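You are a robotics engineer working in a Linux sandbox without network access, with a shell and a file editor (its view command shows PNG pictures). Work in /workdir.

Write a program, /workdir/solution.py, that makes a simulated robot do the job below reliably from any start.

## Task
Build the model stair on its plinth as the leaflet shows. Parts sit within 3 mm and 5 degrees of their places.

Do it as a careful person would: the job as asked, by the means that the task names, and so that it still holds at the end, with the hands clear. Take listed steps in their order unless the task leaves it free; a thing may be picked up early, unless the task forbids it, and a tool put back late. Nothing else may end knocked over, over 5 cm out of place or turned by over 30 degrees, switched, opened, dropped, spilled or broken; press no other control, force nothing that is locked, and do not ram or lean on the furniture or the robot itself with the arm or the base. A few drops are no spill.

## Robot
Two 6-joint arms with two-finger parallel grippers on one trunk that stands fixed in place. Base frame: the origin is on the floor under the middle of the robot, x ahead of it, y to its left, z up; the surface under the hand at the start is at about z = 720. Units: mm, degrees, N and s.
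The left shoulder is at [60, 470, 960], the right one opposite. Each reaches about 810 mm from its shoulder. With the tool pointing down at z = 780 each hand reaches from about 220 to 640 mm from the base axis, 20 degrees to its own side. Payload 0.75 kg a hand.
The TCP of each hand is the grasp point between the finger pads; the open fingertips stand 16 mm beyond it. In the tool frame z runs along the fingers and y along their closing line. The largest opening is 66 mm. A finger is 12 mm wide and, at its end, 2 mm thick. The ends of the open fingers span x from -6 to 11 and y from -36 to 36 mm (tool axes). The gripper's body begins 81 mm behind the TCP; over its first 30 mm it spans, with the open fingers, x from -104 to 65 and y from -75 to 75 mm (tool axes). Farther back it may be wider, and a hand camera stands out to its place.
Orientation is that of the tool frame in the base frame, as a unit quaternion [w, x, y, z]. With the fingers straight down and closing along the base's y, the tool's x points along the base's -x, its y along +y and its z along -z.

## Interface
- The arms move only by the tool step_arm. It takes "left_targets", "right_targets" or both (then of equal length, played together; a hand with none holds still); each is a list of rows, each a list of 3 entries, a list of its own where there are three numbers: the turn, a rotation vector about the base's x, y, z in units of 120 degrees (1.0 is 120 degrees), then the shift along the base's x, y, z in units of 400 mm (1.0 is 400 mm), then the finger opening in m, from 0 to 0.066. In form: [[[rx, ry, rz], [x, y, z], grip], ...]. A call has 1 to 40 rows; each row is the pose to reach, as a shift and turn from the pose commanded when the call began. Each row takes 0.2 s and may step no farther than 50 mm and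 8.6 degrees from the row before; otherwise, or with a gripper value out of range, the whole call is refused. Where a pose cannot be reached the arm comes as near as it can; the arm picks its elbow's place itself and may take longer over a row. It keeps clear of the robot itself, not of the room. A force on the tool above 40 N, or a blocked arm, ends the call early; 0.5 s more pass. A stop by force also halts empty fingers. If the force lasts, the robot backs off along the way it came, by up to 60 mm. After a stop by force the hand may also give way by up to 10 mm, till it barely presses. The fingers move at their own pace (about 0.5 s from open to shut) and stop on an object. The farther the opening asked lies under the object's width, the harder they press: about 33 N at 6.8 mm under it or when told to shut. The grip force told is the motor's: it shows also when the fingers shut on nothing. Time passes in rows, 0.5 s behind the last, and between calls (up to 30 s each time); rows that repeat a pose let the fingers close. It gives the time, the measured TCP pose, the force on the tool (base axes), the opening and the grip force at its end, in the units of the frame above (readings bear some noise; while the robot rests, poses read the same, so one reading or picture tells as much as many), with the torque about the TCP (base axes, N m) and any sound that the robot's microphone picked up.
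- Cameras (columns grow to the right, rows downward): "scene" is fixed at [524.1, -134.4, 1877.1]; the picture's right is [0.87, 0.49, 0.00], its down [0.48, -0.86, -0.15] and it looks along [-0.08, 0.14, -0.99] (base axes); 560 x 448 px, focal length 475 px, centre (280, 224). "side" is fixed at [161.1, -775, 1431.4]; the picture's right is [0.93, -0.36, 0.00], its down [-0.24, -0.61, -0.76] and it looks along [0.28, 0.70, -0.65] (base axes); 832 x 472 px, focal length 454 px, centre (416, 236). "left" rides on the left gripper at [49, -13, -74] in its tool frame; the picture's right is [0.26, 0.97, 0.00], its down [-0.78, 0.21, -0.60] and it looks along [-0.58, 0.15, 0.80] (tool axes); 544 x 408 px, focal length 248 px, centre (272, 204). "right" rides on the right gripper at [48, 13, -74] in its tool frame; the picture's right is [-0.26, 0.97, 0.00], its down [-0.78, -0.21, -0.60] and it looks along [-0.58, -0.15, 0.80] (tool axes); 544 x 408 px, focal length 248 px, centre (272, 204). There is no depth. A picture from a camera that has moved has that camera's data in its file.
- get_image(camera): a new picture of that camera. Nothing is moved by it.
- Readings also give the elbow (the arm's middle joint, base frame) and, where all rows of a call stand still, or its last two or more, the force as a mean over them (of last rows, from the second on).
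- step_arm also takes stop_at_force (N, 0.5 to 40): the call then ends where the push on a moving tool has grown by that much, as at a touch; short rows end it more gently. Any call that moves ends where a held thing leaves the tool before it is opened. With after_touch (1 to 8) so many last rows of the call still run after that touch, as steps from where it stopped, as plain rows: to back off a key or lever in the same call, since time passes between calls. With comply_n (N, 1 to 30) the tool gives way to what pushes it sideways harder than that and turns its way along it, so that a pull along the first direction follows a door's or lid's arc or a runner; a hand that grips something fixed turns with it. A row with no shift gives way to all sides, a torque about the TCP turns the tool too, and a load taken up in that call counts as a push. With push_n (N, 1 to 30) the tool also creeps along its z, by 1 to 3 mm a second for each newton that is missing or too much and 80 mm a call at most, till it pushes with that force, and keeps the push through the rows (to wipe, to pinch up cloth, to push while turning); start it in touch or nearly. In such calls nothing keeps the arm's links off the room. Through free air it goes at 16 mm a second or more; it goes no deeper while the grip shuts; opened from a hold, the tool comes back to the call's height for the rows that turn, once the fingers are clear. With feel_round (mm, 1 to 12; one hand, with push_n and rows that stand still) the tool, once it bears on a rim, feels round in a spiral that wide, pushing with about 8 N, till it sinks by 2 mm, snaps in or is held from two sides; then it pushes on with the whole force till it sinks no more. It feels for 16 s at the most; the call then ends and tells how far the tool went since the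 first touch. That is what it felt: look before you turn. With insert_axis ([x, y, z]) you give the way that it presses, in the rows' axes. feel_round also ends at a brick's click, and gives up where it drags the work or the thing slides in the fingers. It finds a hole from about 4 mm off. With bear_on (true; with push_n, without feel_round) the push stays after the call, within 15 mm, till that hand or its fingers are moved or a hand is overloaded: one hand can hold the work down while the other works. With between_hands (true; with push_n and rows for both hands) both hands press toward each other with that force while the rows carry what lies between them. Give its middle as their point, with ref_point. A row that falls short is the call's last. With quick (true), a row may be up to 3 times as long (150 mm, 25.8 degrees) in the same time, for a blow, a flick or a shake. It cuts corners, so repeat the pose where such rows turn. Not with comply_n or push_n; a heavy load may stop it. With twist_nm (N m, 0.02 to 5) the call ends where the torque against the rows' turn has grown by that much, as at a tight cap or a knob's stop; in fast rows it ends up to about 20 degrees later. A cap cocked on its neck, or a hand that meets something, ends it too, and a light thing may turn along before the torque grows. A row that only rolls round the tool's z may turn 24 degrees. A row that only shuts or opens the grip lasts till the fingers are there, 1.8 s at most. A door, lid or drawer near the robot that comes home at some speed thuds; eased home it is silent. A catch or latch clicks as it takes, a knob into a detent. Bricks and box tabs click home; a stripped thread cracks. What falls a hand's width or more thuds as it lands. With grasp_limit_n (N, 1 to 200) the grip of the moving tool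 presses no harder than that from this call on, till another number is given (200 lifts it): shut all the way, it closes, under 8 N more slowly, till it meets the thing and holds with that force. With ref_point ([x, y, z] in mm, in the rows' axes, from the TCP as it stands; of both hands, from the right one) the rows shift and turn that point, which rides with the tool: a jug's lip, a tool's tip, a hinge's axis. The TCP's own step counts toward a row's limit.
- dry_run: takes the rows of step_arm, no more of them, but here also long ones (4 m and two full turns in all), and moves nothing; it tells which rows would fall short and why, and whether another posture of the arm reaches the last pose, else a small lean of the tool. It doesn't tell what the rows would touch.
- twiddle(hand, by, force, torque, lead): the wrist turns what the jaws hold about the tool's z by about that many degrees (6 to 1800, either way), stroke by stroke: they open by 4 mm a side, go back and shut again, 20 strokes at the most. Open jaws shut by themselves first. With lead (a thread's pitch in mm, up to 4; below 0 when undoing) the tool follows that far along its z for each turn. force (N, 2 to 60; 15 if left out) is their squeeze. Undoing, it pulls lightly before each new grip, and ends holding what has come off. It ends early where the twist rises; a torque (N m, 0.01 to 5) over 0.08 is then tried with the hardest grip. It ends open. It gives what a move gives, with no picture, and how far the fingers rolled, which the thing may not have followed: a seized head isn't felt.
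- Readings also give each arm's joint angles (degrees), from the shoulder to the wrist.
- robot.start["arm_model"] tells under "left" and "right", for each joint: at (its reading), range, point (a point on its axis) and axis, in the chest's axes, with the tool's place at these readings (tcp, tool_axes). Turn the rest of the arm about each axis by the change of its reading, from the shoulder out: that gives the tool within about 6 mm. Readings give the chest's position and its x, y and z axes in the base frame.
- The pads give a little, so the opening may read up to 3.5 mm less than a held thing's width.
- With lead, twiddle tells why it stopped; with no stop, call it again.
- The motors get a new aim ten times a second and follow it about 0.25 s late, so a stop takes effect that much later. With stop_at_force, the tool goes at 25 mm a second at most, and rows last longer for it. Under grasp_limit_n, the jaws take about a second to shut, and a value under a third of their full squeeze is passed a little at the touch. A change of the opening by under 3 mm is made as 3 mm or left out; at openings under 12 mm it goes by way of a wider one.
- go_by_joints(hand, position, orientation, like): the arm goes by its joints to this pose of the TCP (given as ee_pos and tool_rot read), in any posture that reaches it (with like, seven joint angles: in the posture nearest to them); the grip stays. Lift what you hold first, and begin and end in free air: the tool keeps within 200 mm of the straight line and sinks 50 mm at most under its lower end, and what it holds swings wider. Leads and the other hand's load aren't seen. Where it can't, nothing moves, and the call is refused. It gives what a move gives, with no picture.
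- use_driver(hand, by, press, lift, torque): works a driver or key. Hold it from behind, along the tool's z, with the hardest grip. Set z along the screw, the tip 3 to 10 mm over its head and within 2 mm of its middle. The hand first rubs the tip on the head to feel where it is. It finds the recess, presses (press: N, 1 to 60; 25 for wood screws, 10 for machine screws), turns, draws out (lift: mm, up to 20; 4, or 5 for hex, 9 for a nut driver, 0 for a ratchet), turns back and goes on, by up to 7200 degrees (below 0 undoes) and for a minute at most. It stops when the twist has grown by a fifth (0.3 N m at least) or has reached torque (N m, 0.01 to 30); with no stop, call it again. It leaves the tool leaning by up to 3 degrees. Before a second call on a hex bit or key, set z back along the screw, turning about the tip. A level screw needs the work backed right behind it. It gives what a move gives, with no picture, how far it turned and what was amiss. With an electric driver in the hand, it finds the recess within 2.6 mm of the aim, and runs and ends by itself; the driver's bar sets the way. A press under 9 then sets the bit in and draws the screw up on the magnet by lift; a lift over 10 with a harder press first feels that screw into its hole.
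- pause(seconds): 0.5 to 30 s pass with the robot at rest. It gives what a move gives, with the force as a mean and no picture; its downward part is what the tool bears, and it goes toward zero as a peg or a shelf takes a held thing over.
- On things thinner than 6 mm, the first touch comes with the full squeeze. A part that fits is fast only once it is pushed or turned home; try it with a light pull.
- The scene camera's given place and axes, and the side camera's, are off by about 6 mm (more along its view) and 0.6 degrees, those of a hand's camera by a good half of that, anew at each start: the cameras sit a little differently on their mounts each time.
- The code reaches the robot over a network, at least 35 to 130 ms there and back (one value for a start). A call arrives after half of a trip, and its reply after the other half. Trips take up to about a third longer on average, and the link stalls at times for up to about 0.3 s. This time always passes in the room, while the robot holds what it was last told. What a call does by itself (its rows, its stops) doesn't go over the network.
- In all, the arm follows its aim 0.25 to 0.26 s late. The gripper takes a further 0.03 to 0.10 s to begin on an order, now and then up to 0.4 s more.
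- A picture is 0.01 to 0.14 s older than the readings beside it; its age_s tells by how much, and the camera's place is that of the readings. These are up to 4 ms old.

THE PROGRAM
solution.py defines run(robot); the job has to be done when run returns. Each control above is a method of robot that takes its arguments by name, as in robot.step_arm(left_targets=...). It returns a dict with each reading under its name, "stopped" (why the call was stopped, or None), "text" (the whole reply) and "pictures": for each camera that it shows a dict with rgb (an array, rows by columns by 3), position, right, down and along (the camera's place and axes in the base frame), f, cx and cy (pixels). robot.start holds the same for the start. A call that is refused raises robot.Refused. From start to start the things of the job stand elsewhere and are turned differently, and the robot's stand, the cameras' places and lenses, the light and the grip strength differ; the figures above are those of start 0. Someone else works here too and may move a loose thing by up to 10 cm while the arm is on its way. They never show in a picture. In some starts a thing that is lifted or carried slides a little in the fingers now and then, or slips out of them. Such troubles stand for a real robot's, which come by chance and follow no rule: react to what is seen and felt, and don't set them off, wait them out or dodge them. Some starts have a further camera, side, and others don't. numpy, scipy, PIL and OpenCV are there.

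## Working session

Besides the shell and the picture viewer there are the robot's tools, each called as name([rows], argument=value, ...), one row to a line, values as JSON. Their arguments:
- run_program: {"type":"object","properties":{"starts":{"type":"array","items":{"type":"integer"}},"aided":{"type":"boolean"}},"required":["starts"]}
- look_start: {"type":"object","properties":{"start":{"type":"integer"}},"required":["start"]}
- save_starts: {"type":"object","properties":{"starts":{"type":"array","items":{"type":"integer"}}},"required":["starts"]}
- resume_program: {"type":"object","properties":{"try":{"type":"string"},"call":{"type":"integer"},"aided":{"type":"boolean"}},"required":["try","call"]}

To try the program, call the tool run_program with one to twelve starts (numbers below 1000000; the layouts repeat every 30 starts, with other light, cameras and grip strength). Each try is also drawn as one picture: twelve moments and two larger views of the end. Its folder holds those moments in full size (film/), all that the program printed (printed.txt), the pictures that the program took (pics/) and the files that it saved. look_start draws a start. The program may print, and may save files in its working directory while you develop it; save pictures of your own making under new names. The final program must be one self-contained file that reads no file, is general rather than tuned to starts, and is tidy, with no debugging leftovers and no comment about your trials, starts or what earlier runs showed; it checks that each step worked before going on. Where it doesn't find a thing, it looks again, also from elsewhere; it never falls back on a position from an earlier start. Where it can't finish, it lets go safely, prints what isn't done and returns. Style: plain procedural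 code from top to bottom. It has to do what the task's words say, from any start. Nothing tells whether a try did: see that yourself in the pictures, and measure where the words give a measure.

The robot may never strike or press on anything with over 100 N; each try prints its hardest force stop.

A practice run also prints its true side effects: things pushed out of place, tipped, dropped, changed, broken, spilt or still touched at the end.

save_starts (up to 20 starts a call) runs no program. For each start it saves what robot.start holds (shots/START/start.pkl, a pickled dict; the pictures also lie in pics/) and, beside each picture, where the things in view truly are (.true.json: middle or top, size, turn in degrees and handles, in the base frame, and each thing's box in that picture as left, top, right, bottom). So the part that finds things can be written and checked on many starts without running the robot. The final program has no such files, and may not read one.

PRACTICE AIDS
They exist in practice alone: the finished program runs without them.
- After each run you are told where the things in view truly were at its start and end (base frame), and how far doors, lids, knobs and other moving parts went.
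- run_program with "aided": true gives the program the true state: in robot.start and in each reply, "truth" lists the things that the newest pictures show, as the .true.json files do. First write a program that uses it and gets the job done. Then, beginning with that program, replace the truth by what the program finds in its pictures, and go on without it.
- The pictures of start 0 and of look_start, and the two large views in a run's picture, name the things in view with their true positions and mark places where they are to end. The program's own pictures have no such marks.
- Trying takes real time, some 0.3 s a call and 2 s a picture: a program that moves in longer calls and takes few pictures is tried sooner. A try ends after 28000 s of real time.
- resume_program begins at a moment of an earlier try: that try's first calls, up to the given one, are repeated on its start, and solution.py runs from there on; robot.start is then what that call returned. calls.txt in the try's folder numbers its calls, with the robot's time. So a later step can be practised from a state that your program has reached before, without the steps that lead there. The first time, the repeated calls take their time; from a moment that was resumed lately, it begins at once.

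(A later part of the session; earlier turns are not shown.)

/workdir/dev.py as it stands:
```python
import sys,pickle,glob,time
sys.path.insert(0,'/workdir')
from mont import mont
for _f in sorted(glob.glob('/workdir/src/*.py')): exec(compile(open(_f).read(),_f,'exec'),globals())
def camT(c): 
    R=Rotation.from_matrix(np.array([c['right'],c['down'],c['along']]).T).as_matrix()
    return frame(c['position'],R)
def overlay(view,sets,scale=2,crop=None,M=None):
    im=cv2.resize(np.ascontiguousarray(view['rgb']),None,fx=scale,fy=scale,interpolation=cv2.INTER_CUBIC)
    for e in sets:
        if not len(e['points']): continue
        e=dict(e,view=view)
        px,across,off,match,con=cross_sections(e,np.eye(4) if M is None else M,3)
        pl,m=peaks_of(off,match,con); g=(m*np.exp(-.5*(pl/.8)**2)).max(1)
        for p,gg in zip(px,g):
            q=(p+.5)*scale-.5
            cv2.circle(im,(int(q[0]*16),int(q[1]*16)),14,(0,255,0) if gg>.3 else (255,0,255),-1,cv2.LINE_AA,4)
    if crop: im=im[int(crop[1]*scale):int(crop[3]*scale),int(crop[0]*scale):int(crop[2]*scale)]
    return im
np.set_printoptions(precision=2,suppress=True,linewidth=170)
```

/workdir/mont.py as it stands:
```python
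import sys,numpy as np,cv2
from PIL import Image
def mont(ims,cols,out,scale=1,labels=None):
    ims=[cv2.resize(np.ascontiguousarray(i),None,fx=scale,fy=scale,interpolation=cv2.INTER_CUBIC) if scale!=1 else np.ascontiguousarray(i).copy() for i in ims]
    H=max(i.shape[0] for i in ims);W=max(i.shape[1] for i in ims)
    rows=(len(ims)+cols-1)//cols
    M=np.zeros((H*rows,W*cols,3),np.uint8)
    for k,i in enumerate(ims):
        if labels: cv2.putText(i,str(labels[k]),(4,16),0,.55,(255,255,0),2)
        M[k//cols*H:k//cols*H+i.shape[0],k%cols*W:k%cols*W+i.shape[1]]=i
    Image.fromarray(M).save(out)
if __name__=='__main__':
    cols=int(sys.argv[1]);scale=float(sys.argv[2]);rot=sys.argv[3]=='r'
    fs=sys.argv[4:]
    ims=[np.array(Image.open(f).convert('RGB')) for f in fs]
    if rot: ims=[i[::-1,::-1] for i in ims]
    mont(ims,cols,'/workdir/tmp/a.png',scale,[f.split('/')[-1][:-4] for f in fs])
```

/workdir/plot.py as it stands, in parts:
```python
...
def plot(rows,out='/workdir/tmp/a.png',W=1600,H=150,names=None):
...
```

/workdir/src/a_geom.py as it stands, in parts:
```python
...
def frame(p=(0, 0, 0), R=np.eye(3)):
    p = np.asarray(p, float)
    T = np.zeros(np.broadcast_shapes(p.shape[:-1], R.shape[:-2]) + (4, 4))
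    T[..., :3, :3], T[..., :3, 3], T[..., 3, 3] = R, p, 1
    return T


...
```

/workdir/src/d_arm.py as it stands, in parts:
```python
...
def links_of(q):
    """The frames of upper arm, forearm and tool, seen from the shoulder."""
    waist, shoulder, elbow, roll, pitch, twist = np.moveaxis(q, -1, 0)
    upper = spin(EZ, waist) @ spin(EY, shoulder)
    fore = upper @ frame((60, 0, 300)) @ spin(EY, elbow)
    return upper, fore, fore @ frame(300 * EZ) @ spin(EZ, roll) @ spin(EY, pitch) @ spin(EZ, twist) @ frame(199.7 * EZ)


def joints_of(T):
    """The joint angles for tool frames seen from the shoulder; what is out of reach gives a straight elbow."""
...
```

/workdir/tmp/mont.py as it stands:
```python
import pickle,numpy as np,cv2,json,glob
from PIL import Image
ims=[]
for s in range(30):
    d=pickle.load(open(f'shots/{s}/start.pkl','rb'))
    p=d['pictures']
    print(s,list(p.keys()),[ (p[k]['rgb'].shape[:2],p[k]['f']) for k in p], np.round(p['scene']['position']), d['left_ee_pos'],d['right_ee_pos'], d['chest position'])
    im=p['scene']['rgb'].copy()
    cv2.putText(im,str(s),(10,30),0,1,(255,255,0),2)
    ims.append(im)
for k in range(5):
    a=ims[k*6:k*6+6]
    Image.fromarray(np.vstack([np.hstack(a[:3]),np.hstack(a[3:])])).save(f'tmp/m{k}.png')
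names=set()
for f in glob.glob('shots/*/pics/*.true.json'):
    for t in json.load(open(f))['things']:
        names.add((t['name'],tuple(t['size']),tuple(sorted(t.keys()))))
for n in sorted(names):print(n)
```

View /workdir/tmp/a.png

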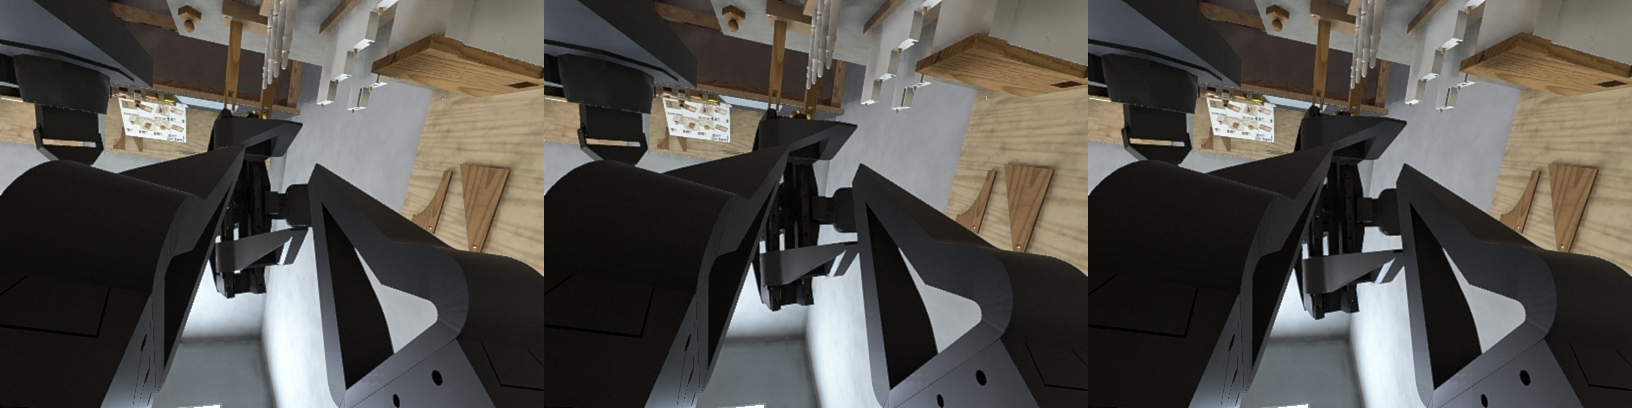

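```bash
cd /workdir; ls runs/009_start0 runs/010_start0 runs/011_start0 runs/012_start0; for r in 010 011 012; do echo == $r; tail -n +1 runs/${r}_start0/solution.py 2>/dev/null | head -40; done; cat plot.py; head -c 1500 runs/013_start0/calls.txt
```

```text
runs/009_start0:
calls.txt
film
film.png
pics
printed.txt
solution.py
x.txt

runs/010_start0:
calls.txt
film
film.png
log.pkl
pics
printed.txt
solution.py
x.txt

runs/011_start0:
calls.txt
film
film.png
log.pkl
pics
printed.txt
solution.py
x.txt

runs/012_start0:
calls.txt
film
film.png
log.pkl
pics
printed.txt
solution.py
x.txt
== 010
import sys,os,time
sys.path.insert(0,'/workdir')
from xlib import *
def run(robot):
    x=X(robot); x.f=open('x.txt','w'); h='left'; log=[]
    x.cmd[h]=(x.cmd[h][0],DOWN)
    x.move('right',[300,-300,1000],DOWN)
    R=Rz(-40)@Ry(-30)@DOWN; p=np.array([520,120,850.])
    def rec(tag): log.append((tag,x.last['clock'],x.cmd[h],x.pose(h),x.last[h+'_ft_force'],time.time()))
    def wait(tag,n,dt=.5):
        rec(tag)
        for k in range(n): x.last=robot.pause(seconds=dt); rec(tag)
    def rows(qs,**k):
        p0,R0=x.cmd[h]; rr=[]
        for q in qs:
            p,R=fk(h,q); rr.append([list(lg(R@R0.T)/120),list((p-p0)/400),.066])
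        x.last=robot.step_arm(left_targets=rr,**k); x.cmd[h]=(p,R)
    x.move(h,p+[0,0,100],R); x.move(h,p,R); wait('down',10); wait('down',5,5)
    q=ik(h,p,R)[0]; m=np.array([1,1,0,1,1,1,1.]); m2=np.array([.5,1,0,-.6,.6,-.6,.6])
    for d in (.2,-.2,.6,-.6,1.5,-1.5):
        q=q+d*m; rows([q]); wait('step',8); wait('step',2,4)
    for k in range(10):
        q=q+.05*m; rows([q]); rec('small')
    for k in range(10): rows([q]); rec('same')
    rng=np.random.default_rng(0)
    for mode in range(3):
      for k in range(5):
        s=rng.choice([-1,1],7)*m
        rows([q+s*.8,q+s*1.6,q+s*1.6]); rows([q]); rec('back')
        if mode==0: rows([q+m2*a*(-1)**i for i,a in enumerate(np.linspace(1.0,0,12))])
        if mode==1: rows([q+m2*a*(-1)**(i//2) for i,a in enumerate(np.linspace(1.0,0,20))])
        if mode==2: rows([q]*20)
        wait('dither%d'%mode,2)
    pickle.dump(log,open('log.pkl','wb'))
== 011
import sys,os,time
sys.path.insert(0,'/workdir')
from xlib import *
def run(robot):
    x=X(robot); x.f=open('x.txt','w'); h='left'; log=[]
    x.cmd[h]=(x.cmd[h][0],DOWN)
    x.move('right',[300,-300,1000],DOWN)
    R=Rz(-40)@Ry(-30)@DOWN; p=np.array([520,120,870.])
    def rec(tag): log.append((tag,x.last['clock'],x.cmd[h],x.pose(h),x.last[h+'_ft_force'],x.last[h+'_torque'],x.last[h+'_joint angles'],x.last[h+'_elbow'],x.last['text']))
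    def rows(qs,**k):
        p0,R0=x.cmd[h]; rr=[]
        for q in qs:
            p,R=fk(h,q); rr.append([list(lg(R@R0.T)/120),list((p-p0)/400),.066])
        x.last=robot.step_arm(left_targets=rr,**k); x.cmd[h]=(p,R)
    x.move(h,p+[0,0,100],R); x.move(h,p,R); x.last=robot.pause(seconds=20)
    q=ik(h,p,R)[0]
    for j,s in ((0,1),(1,2),(3,2),(4,1),(5,1)):
        for d in [.05]*14+[-.05]*14+[.2]*6+[-.2]*6+[1,0,0,-1,0,0,-1,0,1,0]:
            q=q+np.eye(7)[j]*d*s; rows([q]); rec(j)
    pickle.dump(log,open('log.pkl','wb'))
== 012
import sys,os,time
sys.path.insert(0,'/workdir')
from xlib import *
def run(robot):
    x=X(robot); x.f=open('x.txt','w'); h='left'; log=[]
    x.cmd[h]=(x.cmd[h][0],DOWN)
    x.move('right',[300,-300,1000],DOWN)
    R=Rz(-40)@Ry(-30)@DOWN; p=np.array([520,120,870.])
    def rec(tag): log.append((tag,x.last['clock'],x.cmd[h],x.pose(h),x.last[h+'_ft_force'],x.last[h+'_torque'],x.last[h+'_joint angles'],x.last[h+'_elbow'],x.last['text']))
    def rows(qs,**k):
        p0,R0=x.cmd[h]; rr=[]
        for q in qs:
            p,R=fk(h,q); rr.append([list(lg(R@R0.T)/120),list((p-p0)/400),.066])
        x.last=robot.step_arm(left_targets=rr,**k); x.cmd[h]=(p,R)
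    x.move(h,p+[0,0,100],R); x.move(h,p,R); x.last=robot.pause(seconds=20)
    q=ik(h,p,R)[0]; e=np.eye(7)
    for kw in ({},dict(comply_n=30),dict(stop_at_force=40),dict(quick=True),'out','joints'):
        for j,d in [(5,.06)]*14+[(5,-.06)]*14+[(0,.15)]*6+[(0,-.15)]*6:
            q=q+e[j]*d
            if kw=='joints':
                p,R=fk(h,q); w=Rot.from_matrix(R).as_quat(); x.last=robot.go_by_joints(hand=h,position=list(p),orientation=[w[3],*w[:3]],like=list(q)); x.cmd[h]=(p,R)
            elif kw=='out': rows([q+e[6]*3,q])
            else: rows([q],**kw)
            rec(j)
        print(kw,x.last['clock'],x.last['text'][:200].split('left_ee')[0])
    pickle.dump(log,open('log.pkl','wb'))
import numpy as np,cv2
from PIL import Image
def plot(rows,out='/workdir/tmp/a.png',W=1600,H=150,names=None):
    im=np.full((H*len(rows),W,3),255,np.uint8);cols=[(0,0,0),(255,0,0),(0,0,255),(0,160,0),(200,0,200)]
    for r,ys in enumerate(rows):
        lo=min(np.nanmin(y) for y in ys);hi=max(np.nanmax(y) for y in ys)+1e-9
        cv2.line(im,(0,r*H),(W,r*H),(150,150,150),1)
        cv2.putText(im,'%s %.2f..%.2f'%(names[r] if names else r,lo,hi),(4,r*H+14),0,.5,(0,0,0),1)
        for c,y in zip(cols,ys):
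            P=np.c_[10+np.arange(len(y))*(W-20)/max(1,len(y)-1),r*H+H-6-(np.array(y)-lo)/(hi-lo)*(H-12)]
            cv2.polylines(im,[(P*16).astype(np.int32)],False,c,1,cv2.LINE_AA,4)
            if len(y)<400:
                for p in P: cv2.circle(im,(int(p[0]),int(p[1])),1,c,-1)
    Image.fromarray(im).save(out)
1 7.4 s step_arm
2 13.1 s step_arm
3 14.5 s step_arm
4 15.9 s step_arm
5 19.0 s step_arm
6 21.3 s step_arm
7 23.1 s step_arm
8 24.8 s step_arm
9 26.4 s step_arm
10 28.1 s step_arm
11 28.2 s get_image
12 29.9 s step_arm
13 31.6 s step_arm
14 31.8 s get_image
15 33.4 s step_arm
16 35.1 s step_arm
17 35.2 s get_image
18 35.4 s dry_run
19 38.8 s step_arm
20 40.5 s step_arm
21 42.1 s step_arm
22 43.8 s step_arm
23 45.4 s step_arm
24 47.1 s step_arm
25 48.7 s step_arm
26 50.4 s step_arm
27 52.0 s step_arm
28 53.7 s step_arm
29 55.4 s step_arm
30 57.1 s step_arm
31 58.7 s step_arm
32 60.4 s step_arm
33 62.2 s step_arm
```

```bash
cd /workdir; cat > tmp/t.py <<'E'
import sys;sys.path.insert(0,'/workdir')
from dev import *
L=pickle.load(open('runs/011_start0/log.pkl','rb'))
sh=np.array(SHOULDERS['left'])
qc=np.array([joints_of(frame(l[2][0]-sh,l[2][1])) for l in L]);qr=np.array([joints_of(frame(l[3][0]-sh,l[3][1])) for l in L])
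print(qc[0],qr[0]-qc[0])
from plot import plot
plot([[qc[:,j]-qc[0,j],qr[:,j]-qr[0,j]] for j in range(6)],H=150)
for i in list(range(0,30,1))+list(range(200,230)): print(i,qc[i]-qc[0],qr[i]-qr[0])
E
OMP_NUM_THREADS=1 python3 tmp/t.py
```

```text
[-36.75  32.51  84.84  -3.05  32.73   5.43] [ 0.2  -0.14 -0.07 -0.23  1.09  0.4 ]
0 [0. 0. 0. 0. 0. 0.] [0. 0. 0. 0. 0. 0.]
1 [-0.05  0.    0.   -0.    0.    0.  ] [-0.01  0.02 -0.01  0.01 -0.01 -0.01]
2 [-0.1 -0.   0.  -0.   0.   0. ] [-0.02  0.02  0.    0.06 -0.04 -0.17]
3 [-0.15 -0.    0.   -0.    0.    0.  ] [-0.03  0.08 -0.09 -0.02  0.12 -0.02]
4 [-0.2  0.  -0.  -0.   0.   0. ] [-0.08  0.07 -0.01  0.02 -0.04  0.01]
5 [-0.25 -0.    0.   -0.    0.    0.  ] [-0.15  0.08  0.02  0.   -0.1   0.12]
6 [-0.3  0.  -0.  -0.   0.   0. ] [-0.16  0.09  0.01  0.01 -0.11  0.11]
7 [-0.35 -0.    0.   -0.    0.    0.  ] [-0.32  0.08 -0.02  0.11 -0.07 -0.03]
8 [-0.4 -0.   0.  -0.   0.   0. ] [-0.31  0.11 -0.07 -0.09  0.02  0.02]
9 [-0.45  0.   -0.   -0.    0.    0.  ] [-0.44  0.16 -0.15  0.02  0.05 -0.19]
10 [-0.5 -0.   0.  -0.   0.   0. ] [-0.47  0.16 -0.14  0.05  0.03 -0.24]
11 [-0.55 -0.    0.   -0.    0.    0.  ] [-0.56  0.11  0.03  0.12 -0.18 -0.27]
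12 [-0.6  0.  -0.  -0.   0.   0. ] [-0.65  0.2  -0.17 -0.    0.04  0.1 ]
13 [-0.65 -0.    0.   -0.    0.    0.  ] [-0.73  0.18 -0.1   0.35 -0.1  -0.33]
14 [-0.6  0.  -0.  -0.   0.   0. ] [-0.75  0.19 -0.13  0.32 -0.07 -0.21]
15 [-0.55 -0.    0.   -0.    0.    0.  ] [-0.69  0.23 -0.2   0.03  0.04  0.04]
16 [-0.5 -0.   0.  -0.   0.   0. ] [-0.69  0.24 -0.21 -0.09  0.04  0.38]
17 [-0.45  0.   -0.   -0.    0.    0.  ] [-0.69  0.25 -0.2  -0.09  0.02  0.39]
18 [-0.4 -0.   0.  -0.   0.   0. ] [-0.71  0.22 -0.09  0.33 -0.15 -0.3 ]
19 [-0.35 -0.    0.   -0.    0.    0.  ] [-0.71  0.23 -0.11  0.33 -0.14 -0.29]
20 [-0.3  0.  -0.  -0.   0.   0. ] [-0.65  0.24 -0.11  0.27 -0.15 -0.19]
21 [-0.25 -0.    0.   -0.    0.    0.  ] [-0.65  0.24 -0.11  0.27 -0.15 -0.19]
22 [-0.2  0.  -0.  -0.   0.   0. ] [-0.52  0.24 -0.11  0.31 -0.11  0.01]
23 [-0.15 -0.    0.   -0.    0.    0.  ] [-0.5   0.28 -0.2   0.25  0.05  0.08]
24 [-0.1 -0.   0.  -0.   0.   0. ] [-0.52  0.3  -0.21  0.33  0.06 -0.15]
25 [-0.05  0.    0.   -0.    0.    0.  ] [-0.28  0.3  -0.12 -0.13  0.15  0.29]
26 [0. 0. 0. 0. 0. 0.] [-0.3   0.31 -0.14 -0.04  0.18  0.06]
27 [ 0.05 -0.    0.    0.    0.   -0.  ] [-0.29  0.32 -0.16 -0.05  0.19  0.07]
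28 [-0.15  0.    0.   -0.    0.    0.  ] [-0.29  0.32 -0.16 -0.05  0.19  0.07]
29 [-0.35 -0.    0.   -0.    0.    0.  ] [-0.26  0.31 -0.12 -0.23  0.12  0.12]
200 [ 0.05 -0.    0.    0.    0.05 -0.  ] [-0.12  0.47 -0.01  0.57 -0.14 -0.55]
201 [ 0.05 -0.    0.    0.    0.1  -0.  ] [-0.12  0.47 -0.01  0.57 -0.14 -0.55]
202 [ 0.05 -0.    0.    0.    0.15 -0.  ] [-0.12  0.48 -0.01  0.57 -0.16 -0.54]
203 [ 0.05  0.    0.    0.    0.2  -0.  ] [-0.13  0.47  0.02  0.58 -0.17 -0.56]
204 [ 0.05 -0.    0.    0.    0.25 -0.  ] [-0.12  0.51 -0.09  0.52  0.01 -0.51]
205 [ 0.05  0.    0.    0.    0.3  -0.  ] [-0.11  0.5  -0.03  0.48  0.09 -0.52]
206 [ 0.05  0.    0.    0.    0.35 -0.  ] [-0.11  0.5  -0.03  0.48  0.09 -0.52]
207 [ 0.05 -0.    0.    0.    0.4  -0.  ] [-0.11  0.5  -0.03  0.48  0.09 -0.52]
208 [ 0.05 -0.    0.    0.    0.45 -0.  ] [-0.11  0.48  0.01  0.41  0.06 -0.31]
209 [ 0.05 -0.    0.    0.    0.5  -0.  ] [-0.1   0.49 -0.01  0.4   0.07 -0.3 ]
210 [ 0.05 -0.    0.    0.    0.55 -0.  ] [-0.11  0.48  0.01  0.41  0.06 -0.31]
211 [ 0.05 -0.    0.    0.    0.6  -0.  ] [-0.11  0.48 -0.05  0.48  0.49 -0.42]
212 [ 0.05 -0.    0.    0.    0.65 -0.  ] [-0.11  0.5  -0.07  0.48  0.5  -0.41]
213 [ 0.05 -0.    0.    0.    0.7  -0.  ] [-0.11  0.49 -0.08  0.48  0.51 -0.41]
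214 [ 0.05 -0.    0.    0.    0.65 -0.  ] [-0.11  0.49 -0.08  0.48  0.51 -0.41]
215 [ 0.05 -0.    0.    0.    0.6  -0.  ] [-0.11  0.49 -0.08  0.48  0.51 -0.41]
216 [ 0.05 -0.    0.    0.    0.55 -0.  ] [-0.11  0.48 -0.05  0.48  0.49 -0.42]
217 [ 0.05 -0.    0.    0.    0.5  -0.  ] [-0.12  0.48 -0.04  0.54  0.47 -0.58]
218 [ 0.05 -0.    0.    0.    0.45 -0.  ] [-0.14  0.51 -0.1   0.55  0.51 -0.6 ]
219 [ 0.05 -0.    0.    0.    0.4  -0.  ] [-0.1   0.52 -0.12  0.28  0.5  -0.27]
220 [ 0.05  0.    0.    0.    0.35 -0.  ] [-0.1   0.51 -0.13  0.28  0.51 -0.27]
221 [ 0.05  0.    0.    0.    0.3  -0.  ] [-0.12  0.48 -0.03  0.39  0.32 -0.47]
222 [ 0.05 -0.    0.    0.    0.25 -0.  ] [-0.13  0.48 -0.05  0.4   0.35 -0.48]
223 [ 0.05  0.    0.    0.    0.2  -0.  ] [-0.12  0.48 -0.08  0.39  0.37 -0.47]
224 [ 0.05 -0.    0.    0.    0.15 -0.  ] [-0.15  0.53 -0.13  0.42  0.37 -0.52]
225 [ 0.05 -0.    0.    0.    0.1  -0.  ] [-0.14  0.54 -0.16  0.41  0.39 -0.51]
226 [ 0.05 -0.    0.    0.    0.05 -0.  ] [-0.14  0.55 -0.21  0.42  0.43 -0.52]
227 [ 0.05 -0.    0.    0.    0.   -0.  ] [-0.14  0.53 -0.16  0.42  0.41 -0.51]
228 [ 0.05 -0.    0.    0.    0.2  -0.  ] [-0.15  0.53 -0.19  0.42  0.43 -0.53]
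229 [ 0.05  0.    0.    0.    0.4  -0.  ] [-0.14  0.54 -0.21  0.42  0.44 -0.52]
```

View /workdir/tmp/a.png

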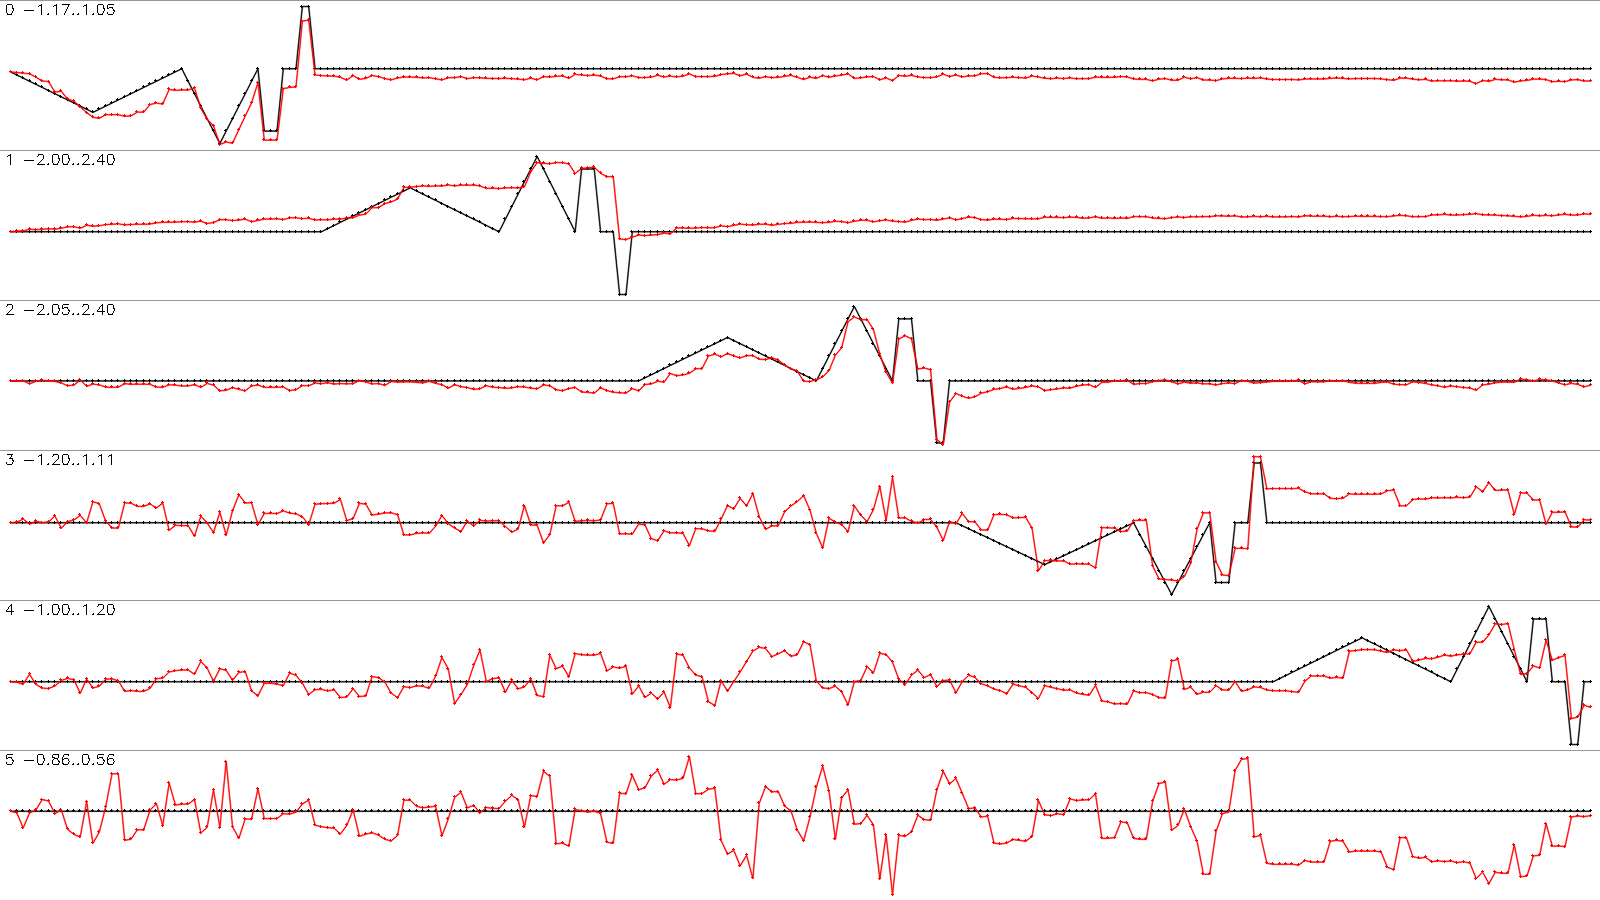

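```bash
cd /workdir; cat > tmp/t.py <<'E'
import sys;sys.path.insert(0,'/workdir')
from dev import *
L=pickle.load(open('runs/011_start0/log.pkl','rb'))
sh=np.array(SHOULDERS['left'])
qc=np.array([joints_of(frame(l[2][0]-sh,l[2][1])) for l in L]);qr=np.array([joints_of(frame(l[3][0]-sh,l[3][1])) for l in L])
qj=np.array([np.array(l[6])[[0,1,3,4,5,6]]*[-1,1,1,-1,1,-1] for l in L])
from plot import plot
plot([[qc[:,j]-qc[0,j],qr[:,j]-qc[0,j],qj[:,j]-qc[0,j]] for j in range(6)],H=150)
print((qr-qj).std(0),(qr-qj).mean(0))
Tj=links_of(qj)[2];Tr=np.array([frame(l[3][0]-sh,l[3][1]) for l in L])
g=np.array([gap(a,b) for a,b in zip(Tr,Tj)]);print(g.std(0),g.mean(0))
E
OMP_NUM_THREADS=1 python3 tmp/t.py
```

```text
[0.04 0.04 0.06 0.1  0.08 0.12] [-0.01 -0.09  0.13 -0.02 -0.09 -0.03]
[0.29 0.27 0.37 0.06 0.06 0.06] [-0.26  0.09  0.24 -0.05 -0.03  0.04]
```

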